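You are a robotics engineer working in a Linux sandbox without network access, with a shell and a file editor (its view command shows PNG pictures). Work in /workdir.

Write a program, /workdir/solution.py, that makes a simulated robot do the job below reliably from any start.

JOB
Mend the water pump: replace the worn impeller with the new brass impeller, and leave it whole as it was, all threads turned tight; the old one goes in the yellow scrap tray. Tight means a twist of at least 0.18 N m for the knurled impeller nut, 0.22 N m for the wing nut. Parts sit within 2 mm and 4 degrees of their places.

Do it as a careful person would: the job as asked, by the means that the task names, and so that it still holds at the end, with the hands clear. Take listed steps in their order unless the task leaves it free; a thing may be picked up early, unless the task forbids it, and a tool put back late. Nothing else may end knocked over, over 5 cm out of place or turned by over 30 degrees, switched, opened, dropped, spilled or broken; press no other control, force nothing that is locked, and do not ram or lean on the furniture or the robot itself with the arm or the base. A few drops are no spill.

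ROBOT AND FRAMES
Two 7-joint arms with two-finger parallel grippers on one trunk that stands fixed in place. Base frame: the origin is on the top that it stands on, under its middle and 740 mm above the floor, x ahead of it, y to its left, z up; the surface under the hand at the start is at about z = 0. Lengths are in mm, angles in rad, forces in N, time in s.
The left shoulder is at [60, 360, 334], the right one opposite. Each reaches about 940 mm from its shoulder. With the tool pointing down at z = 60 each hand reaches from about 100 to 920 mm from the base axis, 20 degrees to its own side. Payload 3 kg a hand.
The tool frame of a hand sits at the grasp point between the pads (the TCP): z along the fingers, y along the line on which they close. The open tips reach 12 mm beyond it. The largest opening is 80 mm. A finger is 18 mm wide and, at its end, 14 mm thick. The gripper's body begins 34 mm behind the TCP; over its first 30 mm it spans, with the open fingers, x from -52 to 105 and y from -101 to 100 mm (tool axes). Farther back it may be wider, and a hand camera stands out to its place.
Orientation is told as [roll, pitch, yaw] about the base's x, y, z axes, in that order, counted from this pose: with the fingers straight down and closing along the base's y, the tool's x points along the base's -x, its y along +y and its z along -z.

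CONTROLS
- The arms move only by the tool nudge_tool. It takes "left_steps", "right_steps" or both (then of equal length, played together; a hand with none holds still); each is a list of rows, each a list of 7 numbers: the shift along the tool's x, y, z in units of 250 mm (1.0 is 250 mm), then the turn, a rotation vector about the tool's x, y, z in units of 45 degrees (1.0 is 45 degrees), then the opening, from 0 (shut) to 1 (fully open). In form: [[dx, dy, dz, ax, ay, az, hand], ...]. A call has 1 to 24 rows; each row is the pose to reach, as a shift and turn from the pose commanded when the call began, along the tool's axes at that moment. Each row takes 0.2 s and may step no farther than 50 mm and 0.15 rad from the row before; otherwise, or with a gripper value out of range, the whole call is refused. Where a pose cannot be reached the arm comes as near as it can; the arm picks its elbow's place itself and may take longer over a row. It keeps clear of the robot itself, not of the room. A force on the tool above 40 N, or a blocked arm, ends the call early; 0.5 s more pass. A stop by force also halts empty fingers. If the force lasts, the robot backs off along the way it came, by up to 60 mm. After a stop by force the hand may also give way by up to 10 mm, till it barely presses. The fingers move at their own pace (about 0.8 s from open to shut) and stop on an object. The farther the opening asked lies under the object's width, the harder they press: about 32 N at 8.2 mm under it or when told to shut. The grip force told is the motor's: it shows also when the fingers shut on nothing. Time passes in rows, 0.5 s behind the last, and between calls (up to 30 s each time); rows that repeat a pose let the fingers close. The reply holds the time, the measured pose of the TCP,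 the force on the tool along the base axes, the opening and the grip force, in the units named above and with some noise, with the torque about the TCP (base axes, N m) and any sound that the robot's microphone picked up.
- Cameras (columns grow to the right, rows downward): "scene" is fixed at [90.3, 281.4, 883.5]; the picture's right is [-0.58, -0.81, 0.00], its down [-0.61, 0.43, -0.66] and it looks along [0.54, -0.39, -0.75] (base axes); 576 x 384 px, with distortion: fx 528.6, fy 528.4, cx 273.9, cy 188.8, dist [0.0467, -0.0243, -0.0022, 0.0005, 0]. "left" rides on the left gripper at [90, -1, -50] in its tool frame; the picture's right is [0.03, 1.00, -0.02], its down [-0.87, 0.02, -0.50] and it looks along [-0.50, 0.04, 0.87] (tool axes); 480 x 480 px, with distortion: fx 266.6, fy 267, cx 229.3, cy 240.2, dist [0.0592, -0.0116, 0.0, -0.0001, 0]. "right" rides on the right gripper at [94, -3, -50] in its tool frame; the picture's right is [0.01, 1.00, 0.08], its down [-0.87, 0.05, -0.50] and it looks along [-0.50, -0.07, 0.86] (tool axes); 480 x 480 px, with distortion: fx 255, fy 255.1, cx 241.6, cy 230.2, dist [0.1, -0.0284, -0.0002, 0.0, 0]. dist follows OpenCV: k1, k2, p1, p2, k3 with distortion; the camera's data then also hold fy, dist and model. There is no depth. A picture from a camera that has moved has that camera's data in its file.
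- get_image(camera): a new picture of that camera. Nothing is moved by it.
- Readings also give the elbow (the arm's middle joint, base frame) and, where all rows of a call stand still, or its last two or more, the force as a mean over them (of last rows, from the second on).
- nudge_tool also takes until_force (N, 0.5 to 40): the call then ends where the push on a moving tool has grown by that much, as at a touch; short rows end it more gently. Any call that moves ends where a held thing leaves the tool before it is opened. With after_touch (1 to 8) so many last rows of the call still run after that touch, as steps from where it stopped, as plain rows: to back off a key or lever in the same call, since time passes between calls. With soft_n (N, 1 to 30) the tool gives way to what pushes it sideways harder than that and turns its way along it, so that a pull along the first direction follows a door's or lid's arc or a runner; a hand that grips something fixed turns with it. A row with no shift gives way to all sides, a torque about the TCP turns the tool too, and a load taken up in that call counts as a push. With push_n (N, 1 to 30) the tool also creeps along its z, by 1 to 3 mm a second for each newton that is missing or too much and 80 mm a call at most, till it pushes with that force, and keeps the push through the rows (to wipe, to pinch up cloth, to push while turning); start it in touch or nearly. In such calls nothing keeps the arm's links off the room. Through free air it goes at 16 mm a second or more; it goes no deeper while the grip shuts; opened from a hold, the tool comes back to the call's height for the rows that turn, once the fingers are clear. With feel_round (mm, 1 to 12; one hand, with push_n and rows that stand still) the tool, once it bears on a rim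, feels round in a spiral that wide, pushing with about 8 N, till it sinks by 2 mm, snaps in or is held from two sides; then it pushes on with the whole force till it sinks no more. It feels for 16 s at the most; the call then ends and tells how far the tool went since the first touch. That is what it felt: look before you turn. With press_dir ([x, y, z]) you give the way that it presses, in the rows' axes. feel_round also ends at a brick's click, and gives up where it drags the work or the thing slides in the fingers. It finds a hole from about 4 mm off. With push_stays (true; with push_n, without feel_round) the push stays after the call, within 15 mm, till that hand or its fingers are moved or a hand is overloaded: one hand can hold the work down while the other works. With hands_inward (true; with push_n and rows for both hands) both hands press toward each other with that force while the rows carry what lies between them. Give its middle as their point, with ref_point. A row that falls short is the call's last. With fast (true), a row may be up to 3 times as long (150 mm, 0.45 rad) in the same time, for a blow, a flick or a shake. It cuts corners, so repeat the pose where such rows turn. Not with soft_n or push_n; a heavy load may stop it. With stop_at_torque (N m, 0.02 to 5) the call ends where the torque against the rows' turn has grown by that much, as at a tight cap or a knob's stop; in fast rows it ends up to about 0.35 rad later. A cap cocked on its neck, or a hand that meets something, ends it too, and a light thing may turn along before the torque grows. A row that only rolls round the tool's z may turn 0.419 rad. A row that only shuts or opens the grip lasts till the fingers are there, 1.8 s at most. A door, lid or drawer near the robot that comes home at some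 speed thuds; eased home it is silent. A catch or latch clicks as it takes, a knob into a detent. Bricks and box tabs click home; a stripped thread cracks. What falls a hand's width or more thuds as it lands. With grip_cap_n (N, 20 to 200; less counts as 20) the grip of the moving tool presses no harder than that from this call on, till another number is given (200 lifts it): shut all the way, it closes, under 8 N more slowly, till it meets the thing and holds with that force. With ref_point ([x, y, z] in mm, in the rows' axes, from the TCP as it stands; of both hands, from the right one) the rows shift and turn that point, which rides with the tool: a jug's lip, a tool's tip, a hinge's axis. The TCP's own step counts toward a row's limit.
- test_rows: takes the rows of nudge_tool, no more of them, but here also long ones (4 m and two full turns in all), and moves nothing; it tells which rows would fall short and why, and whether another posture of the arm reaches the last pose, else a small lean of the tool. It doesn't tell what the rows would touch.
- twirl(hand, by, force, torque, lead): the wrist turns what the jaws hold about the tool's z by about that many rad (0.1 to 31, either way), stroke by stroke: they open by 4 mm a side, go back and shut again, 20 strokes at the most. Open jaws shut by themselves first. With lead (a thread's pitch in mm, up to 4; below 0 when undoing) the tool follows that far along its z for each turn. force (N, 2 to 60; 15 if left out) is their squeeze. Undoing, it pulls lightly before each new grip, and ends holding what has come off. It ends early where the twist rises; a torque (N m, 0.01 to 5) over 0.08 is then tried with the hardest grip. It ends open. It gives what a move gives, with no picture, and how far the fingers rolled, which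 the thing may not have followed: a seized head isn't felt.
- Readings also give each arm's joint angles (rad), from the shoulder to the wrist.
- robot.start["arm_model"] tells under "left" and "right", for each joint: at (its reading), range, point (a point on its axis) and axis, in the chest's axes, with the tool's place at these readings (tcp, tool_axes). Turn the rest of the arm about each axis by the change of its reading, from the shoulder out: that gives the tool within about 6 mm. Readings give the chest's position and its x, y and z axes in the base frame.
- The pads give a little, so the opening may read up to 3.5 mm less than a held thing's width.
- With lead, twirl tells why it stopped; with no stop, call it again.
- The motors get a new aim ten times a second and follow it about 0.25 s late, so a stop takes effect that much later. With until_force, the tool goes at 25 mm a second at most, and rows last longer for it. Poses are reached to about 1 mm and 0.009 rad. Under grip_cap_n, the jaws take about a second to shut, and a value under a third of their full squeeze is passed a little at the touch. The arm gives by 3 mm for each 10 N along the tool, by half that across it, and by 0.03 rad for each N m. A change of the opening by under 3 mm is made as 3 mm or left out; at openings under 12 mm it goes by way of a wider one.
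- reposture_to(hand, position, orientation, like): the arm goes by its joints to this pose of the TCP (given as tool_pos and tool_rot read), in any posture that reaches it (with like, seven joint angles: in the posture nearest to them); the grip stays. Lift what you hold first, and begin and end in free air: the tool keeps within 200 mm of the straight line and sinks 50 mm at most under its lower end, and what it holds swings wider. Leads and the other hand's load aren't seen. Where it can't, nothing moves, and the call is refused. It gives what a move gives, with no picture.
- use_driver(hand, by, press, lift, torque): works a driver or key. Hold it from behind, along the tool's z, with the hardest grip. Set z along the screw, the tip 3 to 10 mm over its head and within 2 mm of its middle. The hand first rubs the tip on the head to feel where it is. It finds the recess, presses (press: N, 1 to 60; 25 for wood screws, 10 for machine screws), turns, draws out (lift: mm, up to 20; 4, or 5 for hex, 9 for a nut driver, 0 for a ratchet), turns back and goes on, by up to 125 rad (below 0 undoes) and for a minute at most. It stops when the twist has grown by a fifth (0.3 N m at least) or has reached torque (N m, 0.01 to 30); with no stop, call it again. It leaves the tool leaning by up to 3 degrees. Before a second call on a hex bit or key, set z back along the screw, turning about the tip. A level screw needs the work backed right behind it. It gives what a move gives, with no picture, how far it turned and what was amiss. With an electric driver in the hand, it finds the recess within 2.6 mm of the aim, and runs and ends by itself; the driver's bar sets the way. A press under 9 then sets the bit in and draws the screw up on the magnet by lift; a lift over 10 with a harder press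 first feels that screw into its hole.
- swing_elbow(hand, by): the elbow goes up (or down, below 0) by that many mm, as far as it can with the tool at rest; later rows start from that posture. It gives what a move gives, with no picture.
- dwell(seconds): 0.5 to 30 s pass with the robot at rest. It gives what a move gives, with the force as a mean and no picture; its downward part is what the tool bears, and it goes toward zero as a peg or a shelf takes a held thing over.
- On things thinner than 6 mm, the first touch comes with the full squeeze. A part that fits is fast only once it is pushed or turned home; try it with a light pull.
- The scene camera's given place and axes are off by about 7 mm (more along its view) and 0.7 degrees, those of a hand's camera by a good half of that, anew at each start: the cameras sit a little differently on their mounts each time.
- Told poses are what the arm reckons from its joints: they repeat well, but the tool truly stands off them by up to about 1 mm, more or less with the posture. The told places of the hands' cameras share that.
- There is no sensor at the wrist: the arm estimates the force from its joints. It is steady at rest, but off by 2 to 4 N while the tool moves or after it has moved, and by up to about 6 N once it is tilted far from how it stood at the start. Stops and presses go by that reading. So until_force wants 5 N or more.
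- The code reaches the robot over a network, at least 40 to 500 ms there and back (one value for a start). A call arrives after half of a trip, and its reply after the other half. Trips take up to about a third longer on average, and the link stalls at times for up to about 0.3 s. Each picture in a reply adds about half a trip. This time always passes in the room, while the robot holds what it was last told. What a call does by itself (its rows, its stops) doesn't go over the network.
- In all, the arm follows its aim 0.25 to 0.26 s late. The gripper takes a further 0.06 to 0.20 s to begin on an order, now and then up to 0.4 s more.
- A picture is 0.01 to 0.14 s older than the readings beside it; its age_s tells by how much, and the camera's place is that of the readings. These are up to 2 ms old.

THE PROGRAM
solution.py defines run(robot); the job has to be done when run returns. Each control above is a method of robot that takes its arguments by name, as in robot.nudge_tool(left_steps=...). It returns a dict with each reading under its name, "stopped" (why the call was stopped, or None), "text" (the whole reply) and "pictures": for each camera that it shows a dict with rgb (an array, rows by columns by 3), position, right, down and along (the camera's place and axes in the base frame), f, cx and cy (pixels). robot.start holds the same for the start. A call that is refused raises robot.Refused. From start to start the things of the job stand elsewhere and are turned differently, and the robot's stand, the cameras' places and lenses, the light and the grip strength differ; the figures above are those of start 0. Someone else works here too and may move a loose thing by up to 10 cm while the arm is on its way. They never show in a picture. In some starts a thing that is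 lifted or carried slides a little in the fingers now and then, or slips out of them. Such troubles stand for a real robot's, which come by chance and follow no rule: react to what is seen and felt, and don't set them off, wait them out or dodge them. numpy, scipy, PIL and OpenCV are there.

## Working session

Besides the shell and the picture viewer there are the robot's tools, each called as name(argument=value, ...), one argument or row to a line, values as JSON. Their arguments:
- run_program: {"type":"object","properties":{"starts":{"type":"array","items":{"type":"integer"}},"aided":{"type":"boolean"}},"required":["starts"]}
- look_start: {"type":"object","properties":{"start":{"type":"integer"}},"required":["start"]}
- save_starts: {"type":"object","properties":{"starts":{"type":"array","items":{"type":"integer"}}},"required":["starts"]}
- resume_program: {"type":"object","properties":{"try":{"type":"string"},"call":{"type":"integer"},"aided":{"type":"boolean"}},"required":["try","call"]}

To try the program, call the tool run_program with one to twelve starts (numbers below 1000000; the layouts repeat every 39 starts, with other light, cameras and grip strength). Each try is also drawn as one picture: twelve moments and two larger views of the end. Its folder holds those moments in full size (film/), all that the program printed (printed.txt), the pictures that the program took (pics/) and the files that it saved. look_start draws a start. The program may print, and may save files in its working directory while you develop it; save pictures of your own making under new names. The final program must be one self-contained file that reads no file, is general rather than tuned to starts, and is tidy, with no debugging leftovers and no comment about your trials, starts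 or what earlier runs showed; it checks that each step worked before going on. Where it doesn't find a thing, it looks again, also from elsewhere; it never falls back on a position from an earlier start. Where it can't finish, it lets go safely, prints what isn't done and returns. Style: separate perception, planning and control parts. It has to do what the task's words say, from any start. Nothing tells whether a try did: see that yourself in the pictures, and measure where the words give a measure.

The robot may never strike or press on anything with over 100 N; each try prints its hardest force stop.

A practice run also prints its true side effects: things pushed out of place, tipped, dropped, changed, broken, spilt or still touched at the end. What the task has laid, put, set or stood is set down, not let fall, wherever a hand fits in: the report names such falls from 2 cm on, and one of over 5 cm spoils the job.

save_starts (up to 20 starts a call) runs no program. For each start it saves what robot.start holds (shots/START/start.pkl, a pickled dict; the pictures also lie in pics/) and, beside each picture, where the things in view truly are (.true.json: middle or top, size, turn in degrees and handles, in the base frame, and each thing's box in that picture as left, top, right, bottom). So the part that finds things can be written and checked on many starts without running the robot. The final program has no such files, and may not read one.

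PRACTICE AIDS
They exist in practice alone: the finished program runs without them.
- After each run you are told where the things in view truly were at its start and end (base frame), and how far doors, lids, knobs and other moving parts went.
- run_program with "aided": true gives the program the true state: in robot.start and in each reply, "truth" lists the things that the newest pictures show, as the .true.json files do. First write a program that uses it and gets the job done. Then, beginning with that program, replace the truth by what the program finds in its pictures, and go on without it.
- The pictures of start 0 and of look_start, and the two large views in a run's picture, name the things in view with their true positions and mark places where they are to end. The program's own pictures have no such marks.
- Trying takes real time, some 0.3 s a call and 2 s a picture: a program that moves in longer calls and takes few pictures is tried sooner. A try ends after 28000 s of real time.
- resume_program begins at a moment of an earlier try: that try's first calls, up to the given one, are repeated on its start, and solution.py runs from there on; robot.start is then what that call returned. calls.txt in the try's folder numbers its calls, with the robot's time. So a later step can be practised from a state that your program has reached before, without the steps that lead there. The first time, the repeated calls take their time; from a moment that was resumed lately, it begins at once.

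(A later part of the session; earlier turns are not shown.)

View /workdir/dev/inside_064.png

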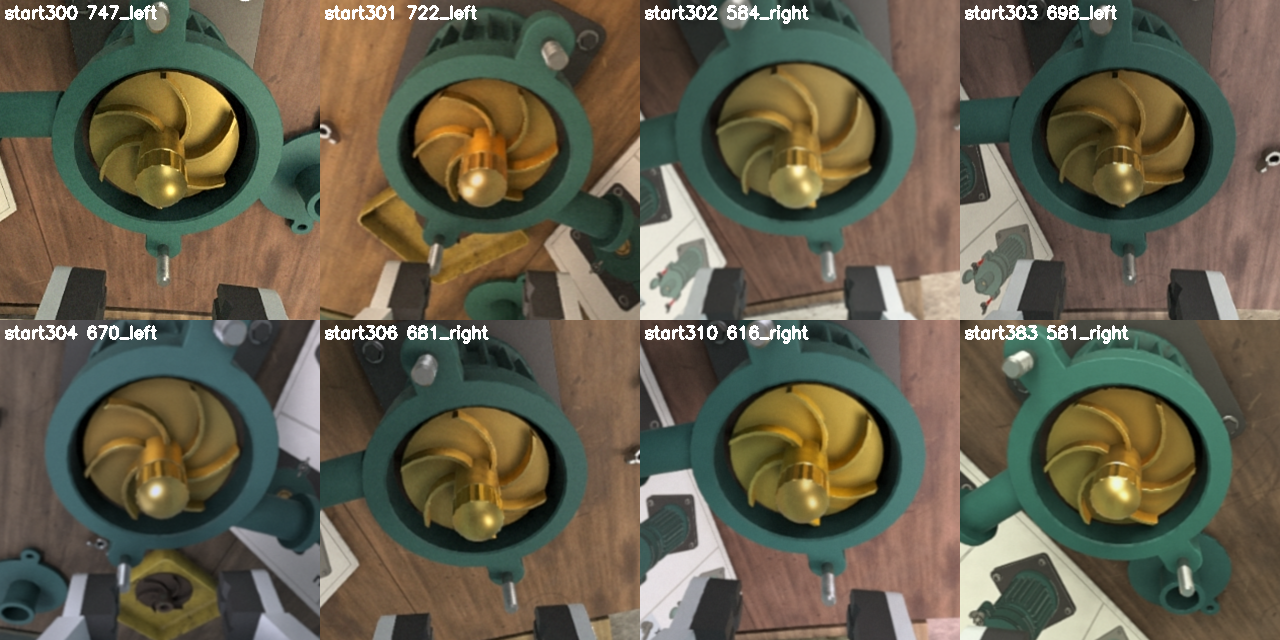

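View /workdir/runs/064_start311/film.png

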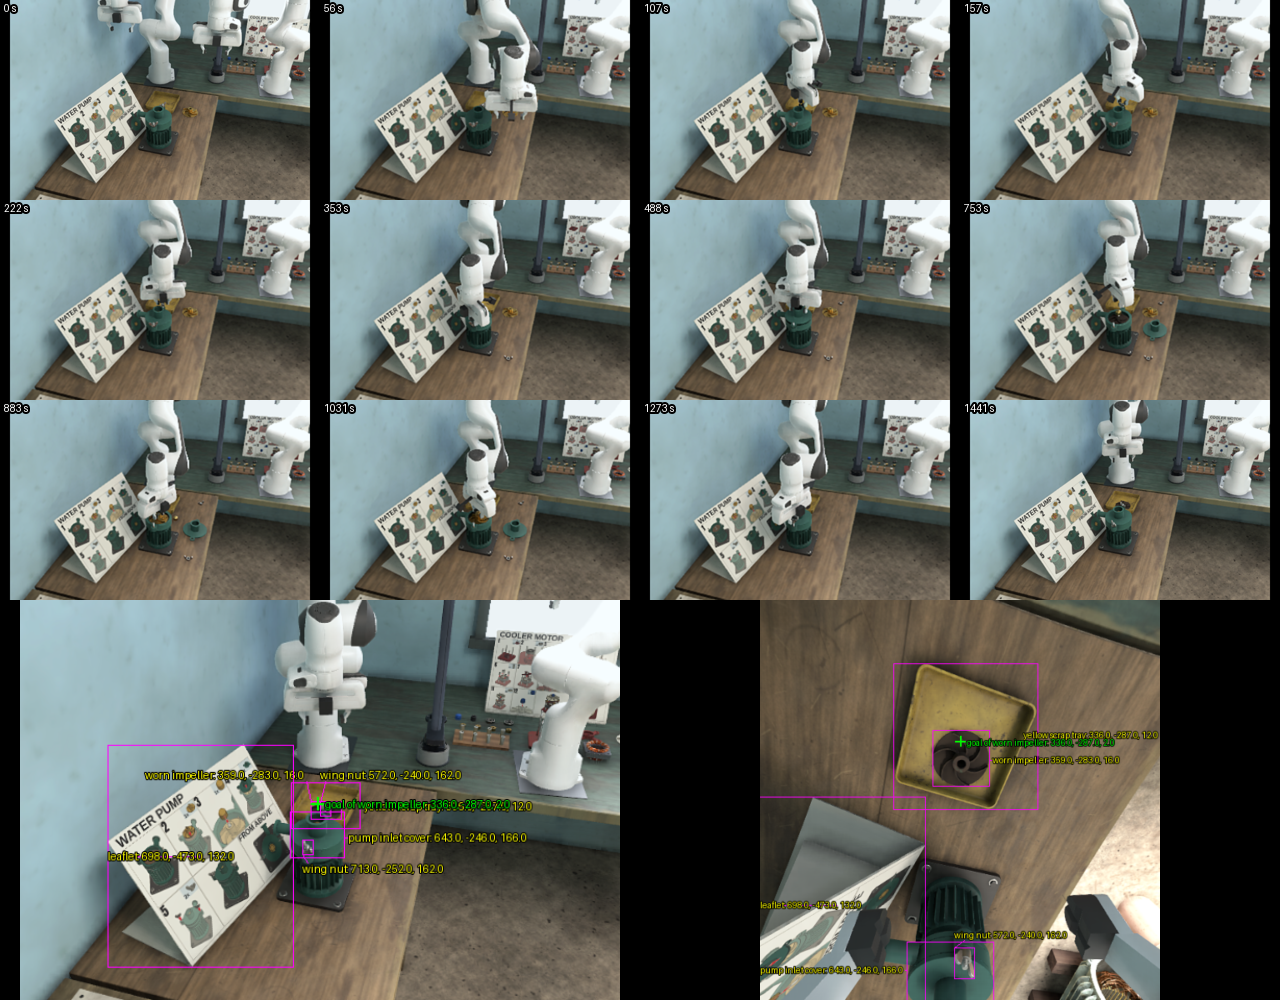

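run_program(
  starts=[312,313,314,315,316,317,318,319,320,321,322,323],
)

```text
start 312: the program ran to its end; ended at 1638 s after 922 calls; force stops 0; side effects: none; picture: runs/065_start312/film.png
truly, at the start (base frame, mm): new brass impeller middle [545.0, 60.0, 13.0], turned 98.0 degrees; pump inlet cover middle [705.0, -5.0, 158.0], turned -170.0 degrees; knurled impeller nut middle [705.0, -5.0, 158.0], turned -170.0 degrees; wing nut middle [770.0, 6.0, 154.0], turned -170.0 degrees; wing nut middle [639.0, -17.0, 154.0], turned -170.0 degrees; pan top [431.0, -86.0, 4.0], turned -154.0 degrees; leaflet middle [700.0, -284.0, 142.0], turned -169.0 degrees
truly, at the end (base frame, mm): pump inlet cover middle [705.0, -5.0, 158.0], turned -170.0 degrees; wing nut middle [770.0, 6.0, 154.0], turned 128.0 degrees; wing nut middle [639.0, -17.0, 154.0], turned 131.0 degrees; worn impeller middle [430.0, -88.0, 17.0], turned 180.0 degrees; pan top [431.0, -86.0, 4.0], turned -154.0 degrees; yellow scrap tray middle [431.0, -86.0, 15.0], turned -154.0 degrees; leaflet middle [700.0, -284.0, 142.0], turned -169.0 degrees
The knurled nut is tight at 0.24 N m.
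The first wing nut is tight at 0.87 N m.
The second wing nut is tight at 0.84 N m.
The pump is mended.

start 313: the program ran to its end; ended at 1760 s after 883 calls; force stops 0; side effects: none; picture: runs/065_start313/film.png
truly, at the start (base frame, mm): new brass impeller middle [357.0, -73.0, 5.0], turned -156.0 degrees; pump inlet cover middle [704.0, -174.0, 171.0], turned -178.0 degrees; knurled impeller nut middle [704.0, -174.0, 173.0], turned 148.0 degrees; wing nut middle [780.0, -170.0, 167.0], turned -65.0 degrees; wing nut middle [628.0, -177.0, 166.0], turned -178.0 degrees; pan top [432.0, -258.0, -6.0], turned 167.0 degrees; leaflet middle [704.0, -451.0, 114.0], turned -176.0 degrees; yellow scrap tray middle [432.0, -258.0, 6.0], turned 167.0 degrees
truly, at the end (base frame, mm): new brass impeller middle [704.0, -174.0, 145.0], turned -177.0 degrees; pump inlet cover middle [704.0, -174.0, 171.0], turned -177.0 degrees; knurled impeller nut middle [704.0, -174.0, 170.0], turned 141.0 degrees; wing nut middle [780.0, -170.0, 166.0], turned 152.0 degrees; wing nut middle [628.0, -177.0, 166.0], turned -34.0 degrees; worn impeller middle [430.0, -258.0, 9.0], turned 165.0 degrees; pan top [432.0, -258.0, -6.0], turned 167.0 degrees; yellow scrap tray middle [432.0, -258.0, 6.0], turned 167.0 degrees; leaflet middle [704.0, -451.0, 114.0], turned -176.0 degrees
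The knurled nut is tight at 0.30 N m.
The first wing nut is tight at 0.80 N m.
The second wing nut is tight at 0.67 N m.
The pump is mended.

start 314: the program ran to its end; ended at 1634 s after 818 calls; force stops 0; side effects: none; picture: runs/065_start314/film.png
truly, at the start (base frame, mm): new brass impeller middle [663.0, 116.0, 3.0], turned 20.0 degrees; pump inlet cover middle [722.0, -37.0, 147.0], turned -172.0 degrees; knurled impeller nut middle [722.0, -37.0, 148.0], turned -99.0 degrees; wing nut middle [787.0, -28.0, 145.0], turned -142.0 degrees; wing nut middle [656.0, -46.0, 145.0], turned 37.0 degrees; pan top [437.0, -224.0, -6.0], turned -147.0 degrees; leaflet middle [856.0, -308.0, 116.0], turned -175.0 degrees; yellow scrap tray middle [437.0, -224.0, 6.0], turned -147.0 degrees
truly, at the end (base frame, mm): new brass impeller middle [722.0, -37.0, 125.0], turned 8.0 degrees; pump inlet cover middle [722.0, -38.0, 147.0], turned -172.0 degrees; wing nut middle [787.0, -28.0, 144.0], turned 155.0 degrees; wing nut middle [656.0, -46.0, 144.0], turned -80.0 degrees; worn impeller middle [438.0, -226.0, 7.0], turned -165.0 degrees; pan top [437.0, -224.0, -6.0], turned -147.0 degrees; yellow scrap tray middle [437.0, -224.0, 6.0], turned -147.0 degrees
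The knurled nut is tight at 0.34 N m.
The first wing nut is tight at 0.68 N m.
The second wing nut is tight at 0.44 N m.
The pump is mended.

start 315: the program ran to its end; ended at 1720 s after 846 calls; force stops 0; side effects: none; picture: runs/065_start315/film.png
truly, at the start (base frame, mm): new brass impeller middle [769.0, 87.0, 6.0], turned -75.0 degrees; pump inlet cover middle [719.0, -71.0, 158.0], turned -168.0 degrees; knurled impeller nut middle [719.0, -71.0, 159.0], turned -59.0 degrees; wing nut middle [787.0, -56.0, 156.0], turned 120.0 degrees; wing nut middle [651.0, -86.0, 155.0], turned -167.0 degrees; pan top [434.0, -81.0, -4.0], turned 149.0 degrees; leaflet middle [798.0, -276.0, 119.0], turned -174.0 degrees
truly, at the end (base frame, mm): new brass impeller middle [719.0, -71.0, 134.0], turned -168.0 degrees; pump inlet cover middle [719.0, -71.0, 158.0], turned -168.0 degrees; knurled impeller nut middle [719.0, -71.0, 158.0], turned -114.0 degrees; wing nut middle [787.0, -56.0, 154.0], turned -42.0 degrees; wing nut middle [651.0, -86.0, 154.0], turned -11.0 degrees; worn impeller middle [435.0, -82.0, 10.0], turned -135.0 degrees; pan top [434.0, -81.0, -4.0], turned 149.0 degrees; yellow scrap tray middle [434.0, -81.0, 7.0], turned 149.0 degrees
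The knurled nut is tight at 0.38 N m.
The first wing nut is tight at 0.65 N m.
The second wing nut is tight at 0.75 N m.
The pump is mended.

start 316: the program ran to its end; ended at 1604 s after 781 calls; force stops 0; side effects: none; picture: runs/065_start316/film.png
truly, at the start (base frame, mm): new brass impeller middle [359.0, -50.0, 13.0], turned -98.0 degrees; pump inlet cover middle [685.0, -92.0, 175.0], turned -171.0 degrees; knurled impeller nut middle [685.0, -92.0, 175.0], turned 10.0 degrees; wing nut middle [759.0, -80.0, 173.0], turned 72.0 degrees; wing nut middle [612.0, -103.0, 171.0], turned -171.0 degrees; pan top [416.0, -203.0, 2.0], turned -175.0 degrees
truly, at the end (base frame, mm): new brass impeller middle [686.0, -92.0, 149.0], turned -111.0 degrees; pump inlet cover middle [686.0, -92.0, 175.0], turned -171.0 degrees; knurled impeller nut middle [685.0, -92.0, 174.0], turned -152.0 degrees; wing nut middle [759.0, -80.0, 171.0], turned -30.0 degrees; wing nut middle [612.0, -103.0, 171.0], turned 170.0 degrees; worn impeller middle [415.0, -204.0, 17.0], turned 165.0 degrees; pan top [416.0, -203.0, 2.0], turned -175.0 degrees; yellow scrap tray middle [416.0, -203.0, 13.0], turned -175.0 degrees; leaflet middle [793.0, -322.0, 138.0], turned -169.0 degrees
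The knurled nut is tight at 0.29 N m.
The first wing nut is tight at 0.66 N m.
The second wing nut is tight at 0.66 N m.
The pump is mended.

start 317: the program ran to its end; ended at 1631 s after 883 calls; force stops 0; side effects: none; picture: runs/065_start317/film.png
truly, at the start (base frame, mm): new brass impeller middle [562.0, 323.0, 11.0], turned 83.0 degrees; pump inlet cover middle [757.0, 337.0, 172.0], turned -145.0 degrees; knurled impeller nut middle [757.0, 337.0, 172.0], turned -145.0 degrees; wing nut middle [818.0, 380.0, 169.0], turned 118.0 degrees; wing nut middle [696.0, 295.0, 168.0], turned -145.0 degrees; pan top [574.0, 99.0, 0.0], turned -127.0 degrees; yellow scrap tray middle [574.0, 99.0, 11.0], turned -127.0 degrees
truly, at the end (base frame, mm): pump inlet cover middle [757.0, 337.0, 172.0], turned -146.0 degrees; knurled impeller nut middle [757.0, 337.0, 172.0], turned 138.0 degrees; wing nut middle [818.0, 380.0, 168.0], turned 34.0 degrees; wing nut middle [696.0, 295.0, 168.0], turned 42.0 degrees; worn impeller middle [575.0, 96.0, 14.0], turned 180.0 degrees; pan top [574.0, 99.0, 0.0], turned -127.0 degrees; yellow scrap tray middle [574.0, 99.0, 11.0], turned -127.0 degrees; leaflet middle [924.0, 170.0, 120.0], turned -154.0 degrees
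The knurled nut is tight at 0.55 N m.
The first wing nut is tight at 0.62 N m.
The second wing nut is tight at 0.80 N m.
The pump is mended.

start 318: the program ran to its end; ended at 1630 s after 839 calls; force stops 0; side effects: none; picture: runs/065_start318/film.png
truly, at the start (base frame, mm): new brass impeller middle [457.0, 12.0, 7.0], turned 57.0 degrees; pump inlet cover middle [706.0, -70.0, 172.0], turned -173.0 degrees; knurled impeller nut middle [705.0, -70.0, 173.0], turned 7.0 degrees; wing nut middle [781.0, -61.0, 170.0], turned -42.0 degrees; wing nut middle [630.0, -79.0, 168.0], turned -173.0 degrees; pan top [418.0, -178.0, -4.0], turned -173.0 degrees; yellow scrap tray middle [418.0, -178.0, 6.0], turned -173.0 degrees
truly, at the end (base frame, mm): new brass impeller middle [706.0, -71.0, 146.0], turned 67.0 degrees; pump inlet cover middle [706.0, -71.0, 172.0], turned -173.0 degrees; knurled impeller nut middle [705.0, -70.0, 172.0], turned 122.0 degrees; wing nut middle [781.0, -61.0, 168.0], turned -12.0 degrees; wing nut middle [630.0, -79.0, 168.0], turned -8.0 degrees; worn impeller middle [419.0, -178.0, 11.0], turned 180.0 degrees; pan top [418.0, -178.0, -4.0], turned -173.0 degrees; yellow scrap tray middle [418.0, -178.0, 6.0], turned -173.0 degrees
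The knurled nut is tight at 0.53 N m.
The first wing nut is tight at 0.65 N m.
The second wing nut is tight at 0.74 N m.
The pump is mended.

start 319: the program ran to its end; ended at 1584 s after 774 calls; force stops 0; side effects: none; picture: runs/065_start319/film.png
truly, at the start (base frame, mm): new brass impeller middle [473.0, 116.0, 7.0], turned -10.0 degrees; pump inlet cover middle [714.0, 52.0, 170.0], turned -166.0 degrees; knurled impeller nut middle [714.0, 52.0, 170.0], turned -166.0 degrees; wing nut middle [787.0, 71.0, 168.0], turned 65.0 degrees; wing nut middle [642.0, 34.0, 168.0], turned -77.0 degrees; pan top [441.0, -115.0, -4.0], turned -123.0 degrees; yellow scrap tray middle [441.0, -115.0, 7.0], turned -123.0 degrees
truly, at the end (base frame, mm): pump inlet cover middle [715.0, 52.0, 170.0], turned -166.0 degrees; knurled impeller nut middle [714.0, 52.0, 170.0], turned -165.0 degrees; wing nut middle [787.0, 71.0, 166.0], turned -172.0 degrees; wing nut middle [642.0, 34.0, 166.0], turned -3.0 degrees; worn impeller middle [443.0, -117.0, 11.0], turned 180.0 degrees; pan top [441.0, -115.0, -4.0], turned -123.0 degrees; yellow scrap tray middle [441.0, -115.0, 7.0], turned -123.0 degrees; leaflet middle [816.0, -214.0, 121.0], turned -170.0 degrees
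The knurled nut is tight at 0.27 N m.
The first wing nut is tight at 0.94 N m.
The second wing nut is tight at 1.02 N m.
The pump is mended.

start 320: the program ran to its end; ended at 1299 s after 688 calls; force stops 0; side effects: none; picture: runs/065_start320/film.png
truly, at the start (base frame, mm): new brass impeller middle [471.0, 48.0, 11.0], turned -100.0 degrees; pump inlet cover middle [739.0, -4.0, 169.0], turned -170.0 degrees; knurled impeller nut middle [739.0, -4.0, 170.0], turned -100.0 degrees; wing nut middle [811.0, 9.0, 166.0], turned 138.0 degrees; wing nut middle [667.0, -17.0, 167.0], turned 91.0 degrees; pan top [552.0, -94.0, 0.0], turned -176.0 degrees; leaflet middle [793.0, -279.0, 137.0], turned -171.0 degrees
truly, at the end (base frame, mm): pump inlet cover middle [739.0, -5.0, 169.0], turned -170.0 degrees; knurled impeller nut middle [739.0, -4.0, 169.0], turned 142.0 degrees; wing nut middle [811.0, 9.0, 165.0], turned -17.0 degrees; wing nut middle [667.0, -17.0, 165.0], turned 135.0 degrees; worn impeller middle [552.0, -95.0, 15.0], turned 149.0 degrees; pan top [552.0, -94.0, 0.0], turned -176.0 degrees; yellow scrap tray middle [552.0, -94.0, 12.0], turned -176.0 degrees; leaflet middle [793.0, -279.0, 137.0], turned -171.0 degrees
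The knurled nut is tight at 0.49 N m.
The first wing nut is tight at 0.94 N m.
The second wing nut is tight at 1.11 N m.
The pump is mended.

start 321: the program ran to its end; ended at 1728 s after 868 calls; force stops 0; side effects: none; picture: runs/065_start321/film.png
truly, at the start (base frame, mm): new brass impeller middle [453.0, -13.0, 4.0], turned -28.0 degrees; pump inlet cover middle [706.0, -111.0, 163.0], turned -177.0 degrees; knurled impeller nut middle [706.0, -111.0, 163.0], turned 5.0 degrees; wing nut middle [779.0, -107.0, 159.0], turned -177.0 degrees; wing nut middle [633.0, -115.0, 160.0], turned 132.0 degrees; pan top [383.0, -200.0, -6.0], turned -176.0 degrees
truly, at the end (base frame, mm): new brass impeller middle [706.0, -111.0, 138.0], turned -57.0 degrees; pump inlet cover middle [706.0, -111.0, 163.0], turned -177.0 degrees; knurled impeller nut middle [706.0, -111.0, 163.0], turned -96.0 degrees; wing nut middle [779.0, -107.0, 159.0], turned -4.0 degrees; wing nut middle [633.0, -115.0, 159.0], turned 4.0 degrees; worn impeller middle [384.0, -201.0, 9.0], turned 180.0 degrees; pan top [383.0, -200.0, -6.0], turned -176.0 degrees; yellow scrap tray middle [383.0, -200.0, 6.0], turned -176.0 degrees
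The knurled nut is tight at 0.41 N m.
The first wing nut is tight at 0.70 N m.
The second wing nut is tight at 0.60 N m.
The pump is mended.

start 322: the program ran to its end; ended at 1760 s after 973 calls; force stops 0; side effects: none; picture: runs/065_start322/film.png
truly, at the start (base frame, mm): new brass impeller middle [507.0, 29.0, 7.0], turned 72.0 degrees; pump inlet cover middle [712.0, 17.0, 153.0], turned -167.0 degrees; knurled impeller nut middle [712.0, 17.0, 152.0], turned -167.0 degrees; wing nut middle [778.0, 33.0, 150.0], turned -135.0 degrees; wing nut middle [647.0, 2.0, 150.0], turned -7.0 degrees; pan top [425.0, -145.0, -2.0], turned -154.0 degrees
truly, at the end (base frame, mm): pump inlet cover middle [712.0, 17.0, 153.0], turned -167.0 degrees; wing nut middle [778.0, 33.0, 149.0], turned 145.0 degrees; wing nut middle [647.0, 2.0, 149.0], turned -41.0 degrees; worn impeller middle [425.0, -147.0, 11.0], turned 160.0 degrees; pan top [425.0, -145.0, -2.0], turned -154.0 degrees; yellow scrap tray middle [425.0, -145.0, 9.0], turned -154.0 degrees; leaflet middle [797.0, -214.0, 122.0], turned -166.0 degrees
Trying again, as the part slipped out of the fingers.
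The knurled nut is tight at 0.31 N m.
The first wing nut is tight at 0.94 N m.
The second wing nut is tight at 0.94 N m.
The pump is mended.

start 323: the program ran to its end; ended at 1825 s after 830 calls; force stops 0; side effects: none; picture: runs/065_start323/film.png
truly, at the start (base frame, mm): new brass impeller middle [569.0, -4.0, 12.0], turned 179.0 degrees; pump inlet cover middle [712.0, -21.0, 179.0], turned -167.0 degrees; knurled impeller nut middle [712.0, -21.0, 179.0], turned -33.0 degrees; wing nut middle [787.0, -4.0, 175.0], turned -167.0 degrees; wing nut middle [638.0, -39.0, 176.0], turned 125.0 degrees; pan top [395.0, -109.0, 1.0], turned -161.0 degrees
truly, at the end (base frame, mm): new brass impeller middle [712.0, -22.0, 153.0], turned -107.0 degrees; pump inlet cover middle [712.0, -21.0, 179.0], turned -167.0 degrees; knurled impeller nut middle [712.0, -21.0, 179.0], turned -132.0 degrees; wing nut middle [787.0, -4.0, 175.0], turned -45.0 degrees; wing nut middle [638.0, -39.0, 175.0], turned 4.0 degrees; worn impeller middle [396.0, -110.0, 16.0], turned 180.0 degrees; pan top [395.0, -109.0, 1.0], turned -161.0 degrees; yellow scrap tray middle [395.0, -109.0, 13.0], turned -161.0 degrees
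The knurled nut is tight at 0.62 N m.
The first wing nut is tight at 0.75 N m.
The second wing nut is tight at 0.75 N m.
The pump is mended.
```

```bash
cd /workdir/dev; python inside.py 065 "{312:(705,-5,158),314:(722,-38,147),317:(757,337,172),319:(715,52,170),320:(739,-5,169),322:(712,17,153)}"; python inside.py 063 "{291:(647,-198,150),344:(183,43,153)}"; python -c "
import cv2,numpy as np
a=cv2.imread('inside_065.png'); b=cv2.imread('inside_063.png'); a[320:,640:]=b[:,:640]; cv2.imwrite('inside_065b.png',a)"
```

```text
(no output)
```

View /workdir/dev/inside_065b.png

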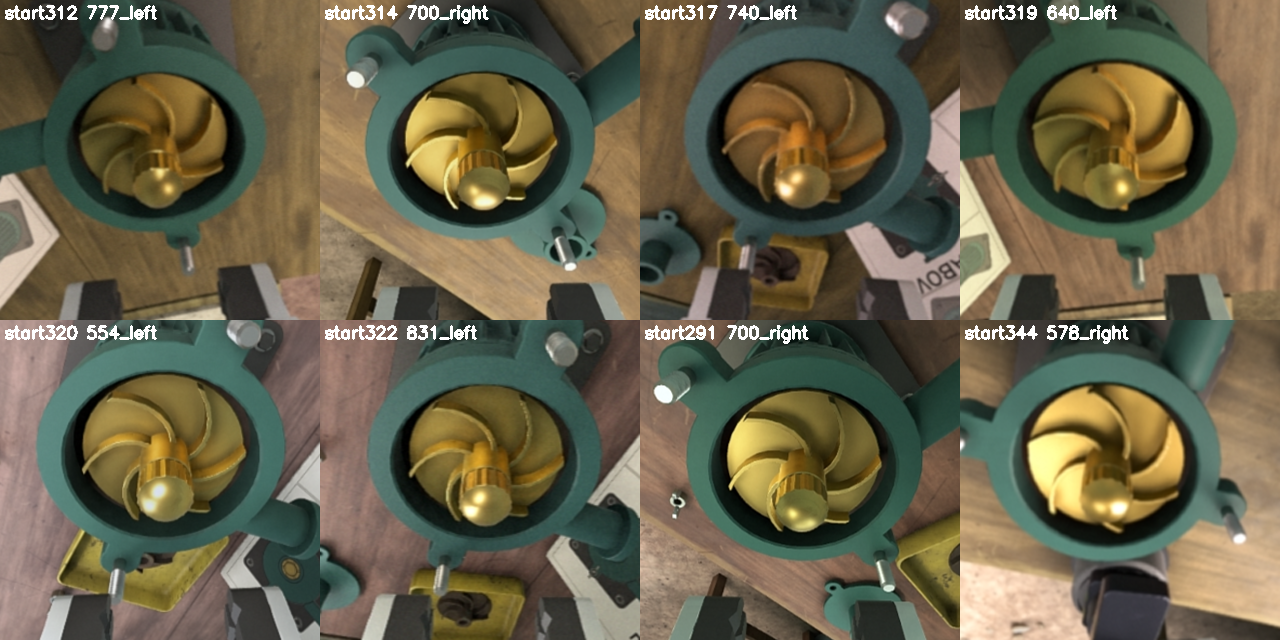

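run_program(
  starts=[324,325,326,327,328,329,331],
)

```text
start 324: the program ran to its end; ended at 1268 s after 699 calls; force stops 0; side effects: none; picture: runs/066_start324/film.png
truly, at the start (base frame, mm): new brass impeller middle [420.0, -165.0, 7.0], turned 85.0 degrees; pump inlet cover middle [615.0, -292.0, 158.0], turned 172.0 degrees; knurled impeller nut middle [615.0, -292.0, 157.0], turned 172.0 degrees; wing nut middle [683.0, -302.0, 155.0], turned 25.0 degrees; wing nut middle [546.0, -283.0, 154.0], turned 172.0 degrees; pan top [320.0, -337.0, -2.0], turned -178.0 degrees; leaflet middle [569.0, -562.0, 132.0], turned 175.0 degrees; yellow scrap tray middle [320.0, -337.0, 9.0], turned -178.0 degrees
truly, at the end (base frame, mm): new brass impeller middle [615.0, -292.0, 134.0], turned 53.0 degrees; pump inlet cover middle [615.0, -292.0, 158.0], turned 173.0 degrees; knurled impeller nut middle [615.0, -292.0, 157.0], turned 94.0 degrees; wing nut middle [683.0, -302.0, 153.0], turned -50.0 degrees; wing nut middle [546.0, -283.0, 153.0], turned 158.0 degrees; worn impeller middle [337.0, -337.0, 11.0], turned 145.0 degrees; pan top [320.0, -337.0, -2.0], turned -178.0 degrees; yellow scrap tray middle [320.0, -337.0, 9.0], turned -178.0 degrees; leaflet middle [569.0, -562.0, 132.0], turned 175.0 degrees
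The knurled nut is tight at 0.28 N m.
The first wing nut is tight at 0.62 N m.
The second wing nut is tight at 0.93 N m.
The pump is mended.

start 325: the program ran to its end; ended at 1633 s after 887 calls; force stops 0; side effects: none; picture: runs/066_start325/film.png
truly, at the start (base frame, mm): new brass impeller middle [661.0, 7.0, 6.0], turned -18.0 degrees; pump inlet cover middle [681.0, -153.0, 170.0], turned -178.0 degrees; knurled impeller nut middle [681.0, -153.0, 170.0], turned -178.0 degrees; wing nut middle [757.0, -151.0, 166.0], turned -178.0 degrees; wing nut middle [606.0, -155.0, 167.0], turned 114.0 degrees; pan top [398.0, -169.0, -5.0], turned -165.0 degrees; leaflet middle [606.0, -432.0, 134.0], turned -179.0 degrees
truly, at the end (base frame, mm): new brass impeller middle [682.0, -153.0, 144.0], turned -118.0 degrees; pump inlet cover middle [682.0, -153.0, 170.0], turned -178.0 degrees; knurled impeller nut middle [681.0, -153.0, 170.0], turned -142.0 degrees; wing nut middle [757.0, -151.0, 166.0], turned -14.0 degrees; wing nut middle [606.0, -155.0, 166.0], turned -166.0 degrees; worn impeller middle [398.0, -171.0, 10.0], turned -165.0 degrees; pan top [398.0, -169.0, -5.0], turned -165.0 degrees; yellow scrap tray middle [398.0, -169.0, 6.0], turned -165.0 degrees; leaflet middle [606.0, -432.0, 134.0], turned -179.0 degrees
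The knurled nut is tight at 0.49 N m.
The first wing nut is tight at 0.65 N m.
The second wing nut is tight at 0.62 N m.
The pump is mended.

start 326: the program ran to its end; ended at 1440 s after 685 calls; force stops 0; side effects: none; picture: runs/066_start326/film.png
truly, at the start (base frame, mm): new brass impeller middle [513.0, -112.0, 13.0], turned 175.0 degrees; pump inlet cover middle [614.0, -257.0, 177.0], turned 178.0 degrees; knurled impeller nut middle [614.0, -257.0, 179.0], turned 164.0 degrees; wing nut middle [690.0, -260.0, 173.0], turned 178.0 degrees; wing nut middle [539.0, -255.0, 173.0], turned 178.0 degrees; pan top [334.0, -189.0, 2.0], turned 165.0 degrees; leaflet middle [663.0, -516.0, 137.0], turned -180.0 degrees
truly, at the end (base frame, mm): new brass impeller middle [614.0, -258.0, 151.0], turned 177.0 degrees; pump inlet cover middle [615.0, -257.0, 177.0], turned 178.0 degrees; knurled impeller nut middle [614.0, -257.0, 177.0], turned 44.0 degrees; wing nut middle [690.0, -260.0, 173.0], turned -74.0 degrees; wing nut middle [539.0, -255.0, 173.0], turned -88.0 degrees; worn impeller middle [335.0, -190.0, 17.0], turned -120.0 degrees; pan top [334.0, -189.0, 3.0], turned 165.0 degrees; yellow scrap tray middle [334.0, -189.0, 14.0], turned 165.0 degrees
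The knurled nut is tight at 0.26 N m.
The first wing nut is tight at 0.61 N m.
The second wing nut is tight at 0.87 N m.
The pump is mended.

start 327: the program ran to its end; ended at 1616 s after 825 calls; force stops 0; side effects: none; picture: runs/066_start327/film.png
truly, at the start (base frame, mm): new brass impeller middle [471.0, 21.0, 14.0], turned -13.0 degrees; pump inlet cover middle [617.0, -107.0, 178.0], turned -179.0 degrees; knurled impeller nut middle [617.0, -107.0, 178.0], turned -57.0 degrees; wing nut middle [692.0, -105.0, 174.0], turned -83.0 degrees; wing nut middle [542.0, -109.0, 174.0], turned 49.0 degrees; pan top [394.0, -132.0, 4.0], turned -169.0 degrees; leaflet middle [665.0, -373.0, 131.0], turned -173.0 degrees
truly, at the end (base frame, mm): new brass impeller middle [617.0, -107.0, 152.0], turned 1.0 degrees; pump inlet cover middle [617.0, -106.0, 178.0], turned -178.0 degrees; knurled impeller nut middle [617.0, -107.0, 177.0], turned -47.0 degrees; wing nut middle [692.0, -105.0, 173.0], turned 31.0 degrees; wing nut middle [542.0, -109.0, 173.0], turned 56.0 degrees; worn impeller middle [393.0, -133.0, 19.0], turned 164.0 degrees; pan top [394.0, -132.0, 4.0], turned -169.0 degrees; yellow scrap tray middle [394.0, -132.0, 16.0], turned -169.0 degrees; leaflet middle [665.0, -373.0, 131.0], turned -173.0 degrees
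Trying again, as the fingers missed the brass impeller.
Trying again, as the part slipped out of the fingers.
The knurled nut is tight at 0.55 N m.
The first wing nut is tight at 0.82 N m.
The second wing nut is tight at 0.91 N m.
The pump is mended.

start 328: the program ran to its end; ended at 3131 s after 1438 calls; force stops 0; side effects: none; picture: runs/066_start328/film.png
truly, at the start (base frame, mm): new brass impeller middle [449.0, -65.0, 14.0], turned 99.0 degrees; pump inlet cover middle [607.0, -156.0, 174.0], turned 176.0 degrees; knurled impeller nut middle [607.0, -156.0, 174.0], turned 150.0 degrees; wing nut middle [680.0, -161.0, 171.0], turned -78.0 degrees; wing nut middle [534.0, -151.0, 171.0], turned 31.0 degrees; pan top [400.0, -207.0, 3.0], turned 168.0 degrees; leaflet middle [549.0, -431.0, 142.0], turned 176.0 degrees
truly, at the end (base frame, mm): new brass impeller middle [607.0, -156.0, 148.0], turned 56.0 degrees; pump inlet cover middle [607.0, -156.0, 174.0], turned 176.0 degrees; knurled impeller nut middle [607.0, -156.0, 173.0], turned -76.0 degrees; wing nut middle [680.0, -161.0, 169.0], turned -144.0 degrees; wing nut middle [534.0, -151.0, 169.0], turned -110.0 degrees; worn impeller middle [399.0, -207.0, 17.0], turned -120.0 degrees; pan top [400.0, -207.0, 3.0], turned 168.0 degrees; yellow scrap tray middle [400.0, -207.0, 13.0], turned 168.0 degrees; leaflet middle [549.0, -431.0, 142.0], turned 176.0 degrees
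Trying again, as the part slipped out of the fingers.
Trying again, as the hand cannot get at the knurled nut.
Trying again, as the fingers missed the knurled nut.
The knurled nut is tight at 0.39 N m.
The first wing nut is tight at 0.48 N m.
The second wing nut is tight at 0.88 N m.
The pump is mended.

start 329: the program ran to its end; ended at 1620 s after 802 calls; force stops 0; side effects: none; picture: runs/066_start329/film.png
truly, at the start (base frame, mm): new brass impeller middle [519.0, 326.0, 10.0], turned -15.0 degrees; pump inlet cover middle [763.0, 354.0, 160.0], turned -145.0 degrees; wing nut middle [820.0, 394.0, 157.0], turned -150.0 degrees; wing nut middle [707.0, 315.0, 157.0], turned 119.0 degrees; pan top [594.0, 124.0, 1.0], turned -137.0 degrees
truly, at the end (base frame, mm): pump inlet cover middle [763.0, 354.0, 160.0], turned -145.0 degrees; wing nut middle [820.0, 394.0, 156.0], turned 106.0 degrees; wing nut middle [707.0, 315.0, 156.0], turned 119.0 degrees; worn impeller middle [594.0, 121.0, 15.0], turned 180.0 degrees; pan top [594.0, 124.0, 1.0], turned -137.0 degrees; yellow scrap tray middle [594.0, 124.0, 13.0], turned -137.0 degrees
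The knurled nut is tight at 0.55 N m.
The first wing nut is tight at 0.70 N m.
The second wing nut is tight at 0.82 N m.
The pump is mended.

start 331: the program ran to its end; ended at 1851 s after 868 calls; force stops 0; side effects: none; picture: runs/066_start331/film.png
truly, at the start (base frame, mm): new brass impeller middle [507.0, -145.0, 7.0], turned -12.0 degrees; pump inlet cover middle [644.0, -238.0, 154.0], turned 176.0 degrees; knurled impeller nut middle [644.0, -238.0, 155.0], turned -131.0 degrees; wing nut middle [711.0, -243.0, 150.0], turned 176.0 degrees; wing nut middle [576.0, -233.0, 150.0], turned 176.0 degrees; pan top [326.0, -235.0, -2.0], turned 171.0 degrees; leaflet middle [679.0, -481.0, 131.0], turned 172.0 degrees
truly, at the end (base frame, mm): new brass impeller middle [644.0, -238.0, 131.0], turned -64.0 degrees; pump inlet cover middle [644.0, -238.0, 154.0], turned 175.0 degrees; knurled impeller nut middle [644.0, -238.0, 154.0], turned 110.0 degrees; wing nut middle [711.0, -243.0, 150.0], turned 162.0 degrees; wing nut middle [576.0, -233.0, 150.0], turned -15.0 degrees; worn impeller middle [342.0, -229.0, 11.0], turned 150.0 degrees; pan top [326.0, -235.0, -2.0], turned 171.0 degrees; yellow scrap tray middle [326.0, -235.0, 10.0], turned 171.0 degrees
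The knurled nut is tight at 0.28 N m.
The first wing nut is tight at 0.61 N m.
The second wing nut is tight at 0.62 N m.
The pump is mended.
```

run_program(
  starts=[332,333,334,335,336,337,338],
)

```text
start 332: the program ran to its end; ended at 1359 s after 736 calls; force stops 0; side effects: none; picture: runs/067_start332/film.png
truly, at the start (base frame, mm): new brass impeller middle [463.0, -134.0, 10.0], turned 53.0 degrees; pump inlet cover middle [617.0, -260.0, 152.0], turned 179.0 degrees; knurled impeller nut middle [617.0, -260.0, 152.0], turned 179.0 degrees; wing nut middle [682.0, -261.0, 150.0], turned -108.0 degrees; wing nut middle [551.0, -258.0, 149.0], turned 179.0 degrees; pan top [324.0, -171.0, 1.0], turned 166.0 degrees; leaflet middle [527.0, -540.0, 131.0], turned 177.0 degrees; yellow scrap tray middle [324.0, -171.0, 12.0], turned 166.0 degrees
truly, at the end (base frame, mm): new brass impeller middle [617.0, -260.0, 130.0], turned 59.0 degrees; pump inlet cover middle [617.0, -259.0, 152.0], turned 178.0 degrees; wing nut middle [682.0, -261.0, 148.0], turned 59.0 degrees; worn impeller middle [326.0, -172.0, 14.0], turned -120.0 degrees; pan top [324.0, -171.0, 1.0], turned 166.0 degrees; yellow scrap tray middle [324.0, -171.0, 12.0], turned 166.0 degrees
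The knurled nut is tight at 0.27 N m.
The first wing nut is tight at 0.51 N m.
The second wing nut is tight at 0.81 N m.
The pump is mended.

start 333: the program ran to its end; ended at 1698 s after 906 calls; force stops 0; side effects: none; picture: runs/067_start333/film.png
truly, at the start (base frame, mm): new brass impeller middle [648.0, -46.0, 14.0], turned 137.0 degrees; pump inlet cover middle [677.0, -209.0, 168.0], turned 178.0 degrees; knurled impeller nut middle [677.0, -209.0, 168.0], turned 178.0 degrees; wing nut middle [749.0, -211.0, 164.0], turned 178.0 degrees; wing nut middle [606.0, -207.0, 164.0], turned 178.0 degrees; pan top [438.0, -142.0, 4.0], turned 106.0 degrees; leaflet middle [561.0, -420.0, 143.0], turned 177.0 degrees; yellow scrap tray middle [438.0, -142.0, 15.0], turned 106.0 degrees
truly, at the end (base frame, mm): new brass impeller middle [678.0, -209.0, 144.0], turned 118.0 degrees; pump inlet cover middle [678.0, -209.0, 168.0], turned 179.0 degrees; knurled impeller nut middle [677.0, -209.0, 168.0], turned 115.0 degrees; wing nut middle [749.0, -211.0, 164.0], turned -22.0 degrees; wing nut middle [606.0, -207.0, 164.0], turned -6.0 degrees; worn impeller middle [437.0, -143.0, 18.0], turned 180.0 degrees; pan top [438.0, -142.0, 4.0], turned 106.0 degrees; yellow scrap tray middle [438.0, -142.0, 15.0], turned 106.0 degrees; leaflet middle [561.0, -420.0, 143.0], turned 177.0 degrees
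Trying again, as the part slipped out of the fingers.
The knurled nut is tight at 0.47 N m.
The first wing nut is tight at 0.50 N m.
The second wing nut is tight at 0.92 N m.
The pump is mended.

start 334: the program ran to its end; ended at 1754 s after 832 calls; force stops 0; side effects: none; picture: runs/067_start334/film.png
truly, at the start (base frame, mm): new brass impeller middle [569.0, -40.0, 6.0], turned 95.0 degrees; pump inlet cover middle [720.0, -116.0, 151.0], turned -178.0 degrees; knurled impeller nut middle [720.0, -116.0, 153.0], turned 97.0 degrees; wing nut middle [786.0, -114.0, 147.0], turned -178.0 degrees; wing nut middle [653.0, -119.0, 149.0], turned 113.0 degrees; pan top [457.0, -325.0, -3.0], turned 174.0 degrees; yellow scrap tray middle [457.0, -325.0, 7.0], turned 174.0 degrees
truly, at the end (base frame, mm): new brass impeller middle [720.0, -116.0, 128.0], turned 62.0 degrees; pump inlet cover middle [720.0, -117.0, 151.0], turned -178.0 degrees; knurled impeller nut middle [720.0, -116.0, 151.0], turned 166.0 degrees; wing nut middle [786.0, -114.0, 147.0], turned 169.0 degrees; wing nut middle [653.0, -119.0, 147.0], turned -9.0 degrees; worn impeller middle [456.0, -326.0, 10.0], turned 165.0 degrees; pan top [457.0, -325.0, -3.0], turned 174.0 degrees; yellow scrap tray middle [457.0, -325.0, 7.0], turned 174.0 degrees; leaflet middle [835.0, -368.0, 130.0], turned -179.0 degrees
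The knurled nut is tight at 0.35 N m.
The first wing nut is tight at 0.68 N m.
The second wing nut is tight at 0.71 N m.
The pump is mended.

start 335: the program ran to its end; ended at 1573 s after 875 calls; force stops 0; side effects: none; picture: runs/067_start335/film.png
truly, at the start (base frame, mm): new brass impeller middle [577.0, 289.0, 3.0], turned 83.0 degrees; pump inlet cover middle [768.0, 231.0, 152.0], turned -150.0 degrees; knurled impeller nut middle [768.0, 231.0, 151.0], turned -150.0 degrees; wing nut middle [827.0, 265.0, 149.0], turned -95.0 degrees; wing nut middle [709.0, 197.0, 149.0], turned -161.0 degrees; pan top [616.0, 116.0, -6.0], turned -65.0 degrees; leaflet middle [777.0, -50.0, 133.0], turned -147.0 degrees; yellow scrap tray middle [616.0, 116.0, 5.0], turned -65.0 degrees
truly, at the end (base frame, mm): pump inlet cover middle [768.0, 231.0, 152.0], turned -150.0 degrees; knurled impeller nut middle [768.0, 231.0, 151.0], turned 79.0 degrees; wing nut middle [827.0, 265.0, 148.0], turned -81.0 degrees; wing nut middle [709.0, 197.0, 148.0], turned -98.0 degrees; worn impeller middle [617.0, 114.0, 7.0], turned -105.0 degrees; pan top [616.0, 116.0, -6.0], turned -65.0 degrees; yellow scrap tray middle [616.0, 116.0, 5.0], turned -65.0 degrees; leaflet middle [777.0, -50.0, 133.0], turned -147.0 degrees
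The knurled nut is tight at 0.33 N m.
The first wing nut is tight at 0.87 N m.
The second wing nut is tight at 0.81 N m.
The pump is mended.

start 336: the program ran to its end; ended at 1676 s after 900 calls; force stops 0; side effects: none; picture: runs/067_start336/film.png
truly, at the start (base frame, mm): new brass impeller middle [512.0, -145.0, 8.0], turned 16.0 degrees; pump inlet cover middle [649.0, -245.0, 163.0], turned 179.0 degrees; knurled impeller nut middle [649.0, -245.0, 163.0], turned -16.0 degrees; wing nut middle [721.0, -247.0, 159.0], turned 179.0 degrees; wing nut middle [578.0, -244.0, 159.0], turned 179.0 degrees; pan top [402.0, -308.0, -2.0], turned -170.0 degrees; yellow scrap tray middle [402.0, -308.0, 9.0], turned -170.0 degrees; leaflet middle [633.0, -514.0, 133.0], turned 178.0 degrees
truly, at the end (base frame, mm): new brass impeller middle [650.0, -245.0, 139.0], turned -1.0 degrees; pump inlet cover middle [650.0, -245.0, 163.0], turned 179.0 degrees; wing nut middle [721.0, -247.0, 159.0], turned -102.0 degrees; wing nut middle [578.0, -244.0, 159.0], turned 71.0 degrees; worn impeller middle [401.0, -310.0, 12.0], turned 180.0 degrees; pan top [402.0, -308.0, -2.0], turned -170.0 degrees; yellow scrap tray middle [402.0, -308.0, 10.0], turned -170.0 degrees; leaflet middle [633.0, -514.0, 133.0], turned 178.0 degrees
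The knurled nut is tight at 0.37 N m.
The first wing nut is tight at 0.61 N m.
The second wing nut is tight at 0.53 N m.
The pump is mended.

start 337: the program ran to its end; ended at 1737 s after 933 calls; force stops 0; side effects: none; picture: runs/067_start337/film.png
truly, at the start (base frame, mm): new brass impeller middle [632.0, 55.0, 10.0], turned -35.0 degrees; pump inlet cover middle [738.0, -57.0, 170.0], turned -166.0 degrees; knurled impeller nut middle [738.0, -57.0, 169.0], turned -166.0 degrees; wing nut middle [809.0, -39.0, 166.0], turned 45.0 degrees; wing nut middle [667.0, -75.0, 168.0], turned 140.0 degrees; pan top [447.0, -146.0, 0.0], turned -142.0 degrees; leaflet middle [785.0, -339.0, 123.0], turned -169.0 degrees
truly, at the end (base frame, mm): new brass impeller middle [739.0, -57.0, 145.0], turned 74.0 degrees; pump inlet cover middle [738.0, -57.0, 170.0], turned -166.0 degrees; knurled impeller nut middle [738.0, -57.0, 169.0], turned -167.0 degrees; wing nut middle [809.0, -39.0, 166.0], turned -28.0 degrees; wing nut middle [667.0, -75.0, 166.0], turned 58.0 degrees; worn impeller middle [448.0, -147.0, 14.0], turned -150.0 degrees; pan top [447.0, -146.0, 0.0], turned -142.0 degrees; yellow scrap tray middle [447.0, -146.0, 11.0], turned -142.0 degrees; leaflet middle [785.0, -339.0, 123.0], turned -169.0 degrees
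The knurled nut is tight at 0.43 N m.
Trying again, as the fingers missed the cover.
The first wing nut is tight at 0.94 N m.
The second wing nut is tight at 0.90 N m.
The pump is mended.

start 338: the program ran to its end; ended at 1728 s after 940 calls; force stops 0; side effects: none; picture: runs/067_start338/film.png
truly, at the start (base frame, mm): new brass impeller middle [489.0, 51.0, 10.0], turned -109.0 degrees; pump inlet cover middle [732.0, -46.0, 176.0], turned -173.0 degrees; knurled impeller nut middle [732.0, -46.0, 177.0], turned 171.0 degrees; wing nut middle [808.0, -37.0, 174.0], turned 47.0 degrees; wing nut middle [657.0, -55.0, 171.0], turned -173.0 degrees; pan top [426.0, -121.0, -1.0], turned -154.0 degrees; leaflet middle [734.0, -324.0, 136.0], turned -173.0 degrees
truly, at the end (base frame, mm): new brass impeller middle [732.0, -46.0, 150.0], turned -113.0 degrees; pump inlet cover middle [733.0, -46.0, 176.0], turned -173.0 degrees; knurled impeller nut middle [732.0, -46.0, 175.0], turned 78.0 degrees; wing nut middle [808.0, -37.0, 171.0], turned 51.0 degrees; wing nut middle [657.0, -55.0, 171.0], turned 145.0 degrees; worn impeller middle [426.0, -123.0, 14.0], turned -167.0 degrees; pan top [426.0, -121.0, -1.0], turned -154.0 degrees; yellow scrap tray middle [426.0, -121.0, 11.0], turned -154.0 degrees; leaflet middle [734.0, -324.0, 136.0], turned -173.0 degrees
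The knurled nut is tight at 0.29 N m.
The first wing nut is tight at 0.60 N m.
The second wing nut is tight at 0.74 N m.
The pump is mended.
```

```bash
cd /workdir/dev
python inside.py 066 "{329:(763,354,160)}"; python inside.py 067 "{332:(617,-259,152),335:(768,231,152),336:(650,-245,163)}"
python - <<'E'
import cv2,numpy as np,glob,json
a=cv2.imread('inside_067.png'); b=cv2.imread('inside_066.png'); a[:,960:]=b[:,:320]
fs=sorted([f for f in glob.glob('../runs/067_start332/pics/*.png') if 'scene' not in f], key=lambda f:int(f.split('/')[-1].split('_')[0]))[-4:]
row=[]
for f in fs:
    t=cv2.resize(cv2.imread(f),(320,320),interpolation=cv2.INTER_AREA); cv2.putText(t,'332 '+f.split('/')[-1],(4,18),0,0.55,(255,255,255),2); row.append(t)
cv2.imwrite('inside_067b.png',np.vstack([a,np.hstack(row)]))
E
cd ..; cmp solution.py dev/final_063.py && echo same; cmp solution.py runs/067_start338/solution.py && echo same_as_run
for k in "slipped" "missed" "refused" "cannot get" "Giving up"; do echo "$k: $(cat runs/06[3-7]_start*/printed.txt | grep -c "$k") in $(grep -l "$k" runs/06[3-7]_start*/printed.txt | wc -l)"; done
cat runs/06[3-7]_start*/printed.txt | grep "knurled nut is tight" | awk '{print $7}' | sort -n | sed -n '1p;$p'; cat runs/06[3-7]_start*/printed.txt | grep "wing nut is tight" | awk '{print $8}' | sort -n | sed -n '1p;$p'; grep -l "mended" runs/06[3-7]_start*/printed.txt | wc -l; grep -n "#" solution.py | grep -v "^[0-9]*:# ---" | cut -c1-150
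```

```text
same
same_as_run
slipped: 11 in 9
missed: 4 in 4
refused: 2 in 2
cannot get: 1 in 1
Giving up: 0 in 0
0.24
0.62
0.44
1.19
40
32:# Geometry
105:# Shapes of the parts, at unit scale, with the origin in the middle of the foot
106:#
107:# An outline is an array of edge points, each with its place, its tangent and the normals
108:# of two faces. The edge shows where just one of these faces looks at the camera. A short
109:# tangent marks an edge of which only the direction is known, not the exact place.
210:    period: float       # it looks the same after this turn; 0 if it is round
211:    discs: tuple        # (x, radius, height) of upright cylinders that contain it
212:    width: float        # between the pads
213:    tips: float         # height of the finger tips that hold it
214:    seat: float         # height of its foot over the bench in the whole pump
215:    entry: float        # height at which its foot meets the stud or shaft
216:    lying: tuple        # (tilt, turn about its own axis) of the ways that it lies when fallen over
217:    rings: object = None    # the round edges of a large part
218:    thread: float = 0   # length of thread that it is screwed down by
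261:# Perception: pictures and edges
418:# Perception: the pump, the bench and the loose things
421:# Scores of an outline's fit: worth a closer look, enough where a part is expected, enough elsewhere.
423:CHANCE_FIT = 0.09   # what the edges of other things close by may add to a score
471:    lost: bool = False      # it may lie anywhere and in any way
472:    fallen: bool = False    # it was not set down where it lies
848:# Planning
856:BACK_ROOM, WALL_MARGIN = 410.0, 15.0    # the pump is bolted down with its outlet toward a wall
858:# The underside of the hand as balls, in the tool's frame: body, plug, camera and wrist.
864:FINGER_BALLS = ((7, 2), (10, -18), (22, -20))   # outward from the pad, and along the tool
866:# How far the hand can tip about its closing line, low over the bench; above 0 the camera sinks.
898:    SHORTEST, LONGEST = 215.0, 713.0    # from the shoulder to the wrist
899:    EASIEST, FARTHEST = 600.0, 880.0    # from the shoulder to a thing on the bench, as seen from above
911:        self.wall_side = np.array([0, np.sign(self.shoulder[1]), 0])    # the elbow must not go there
912:        self.wall = np.inf                                              # how far that way the wall is
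1079:        self.shunned = []   # hand poses that have led to trouble
1326:# Control: one arm
1329:BUMP, BRUSH, TOUCH = 14.0, 10.0, 7.0    # forces, in N, at which a move stops
1330:SHUT, THINNEST = 0.0, 3.0               # openings
1350:        self.mount = np.zeros(6)    # the error of the camera's told place and axes
1351:        self.aim, self.opening = self.pose, self.width  # as last commanded
1506:# Control: the survey
1511:    SHIFTS = np.array([(0, 0, 0), (60, 90, 0), (-70, 50, 0)])   # each round looks from elsewhere
1588:# Control: taking, carrying and putting down
1616:        self.hold.position[1] = 0   # the pads have centred it
1733:# Control: looking for the parts
1741:        self.patience = 3   # for searches that end without a sure sighting
1875:# Control: turning the nuts
1929:    PLAY = 0.73     # of the wings in the fork, to each side
1942:                last = arm.reach.bearing(nut.seat) + self.PLAY  # leaves the wings easy to take
2014:# Control: the job
2108:        except Exception as reason:     # whatever went wrong, the hand must still let go safely
```

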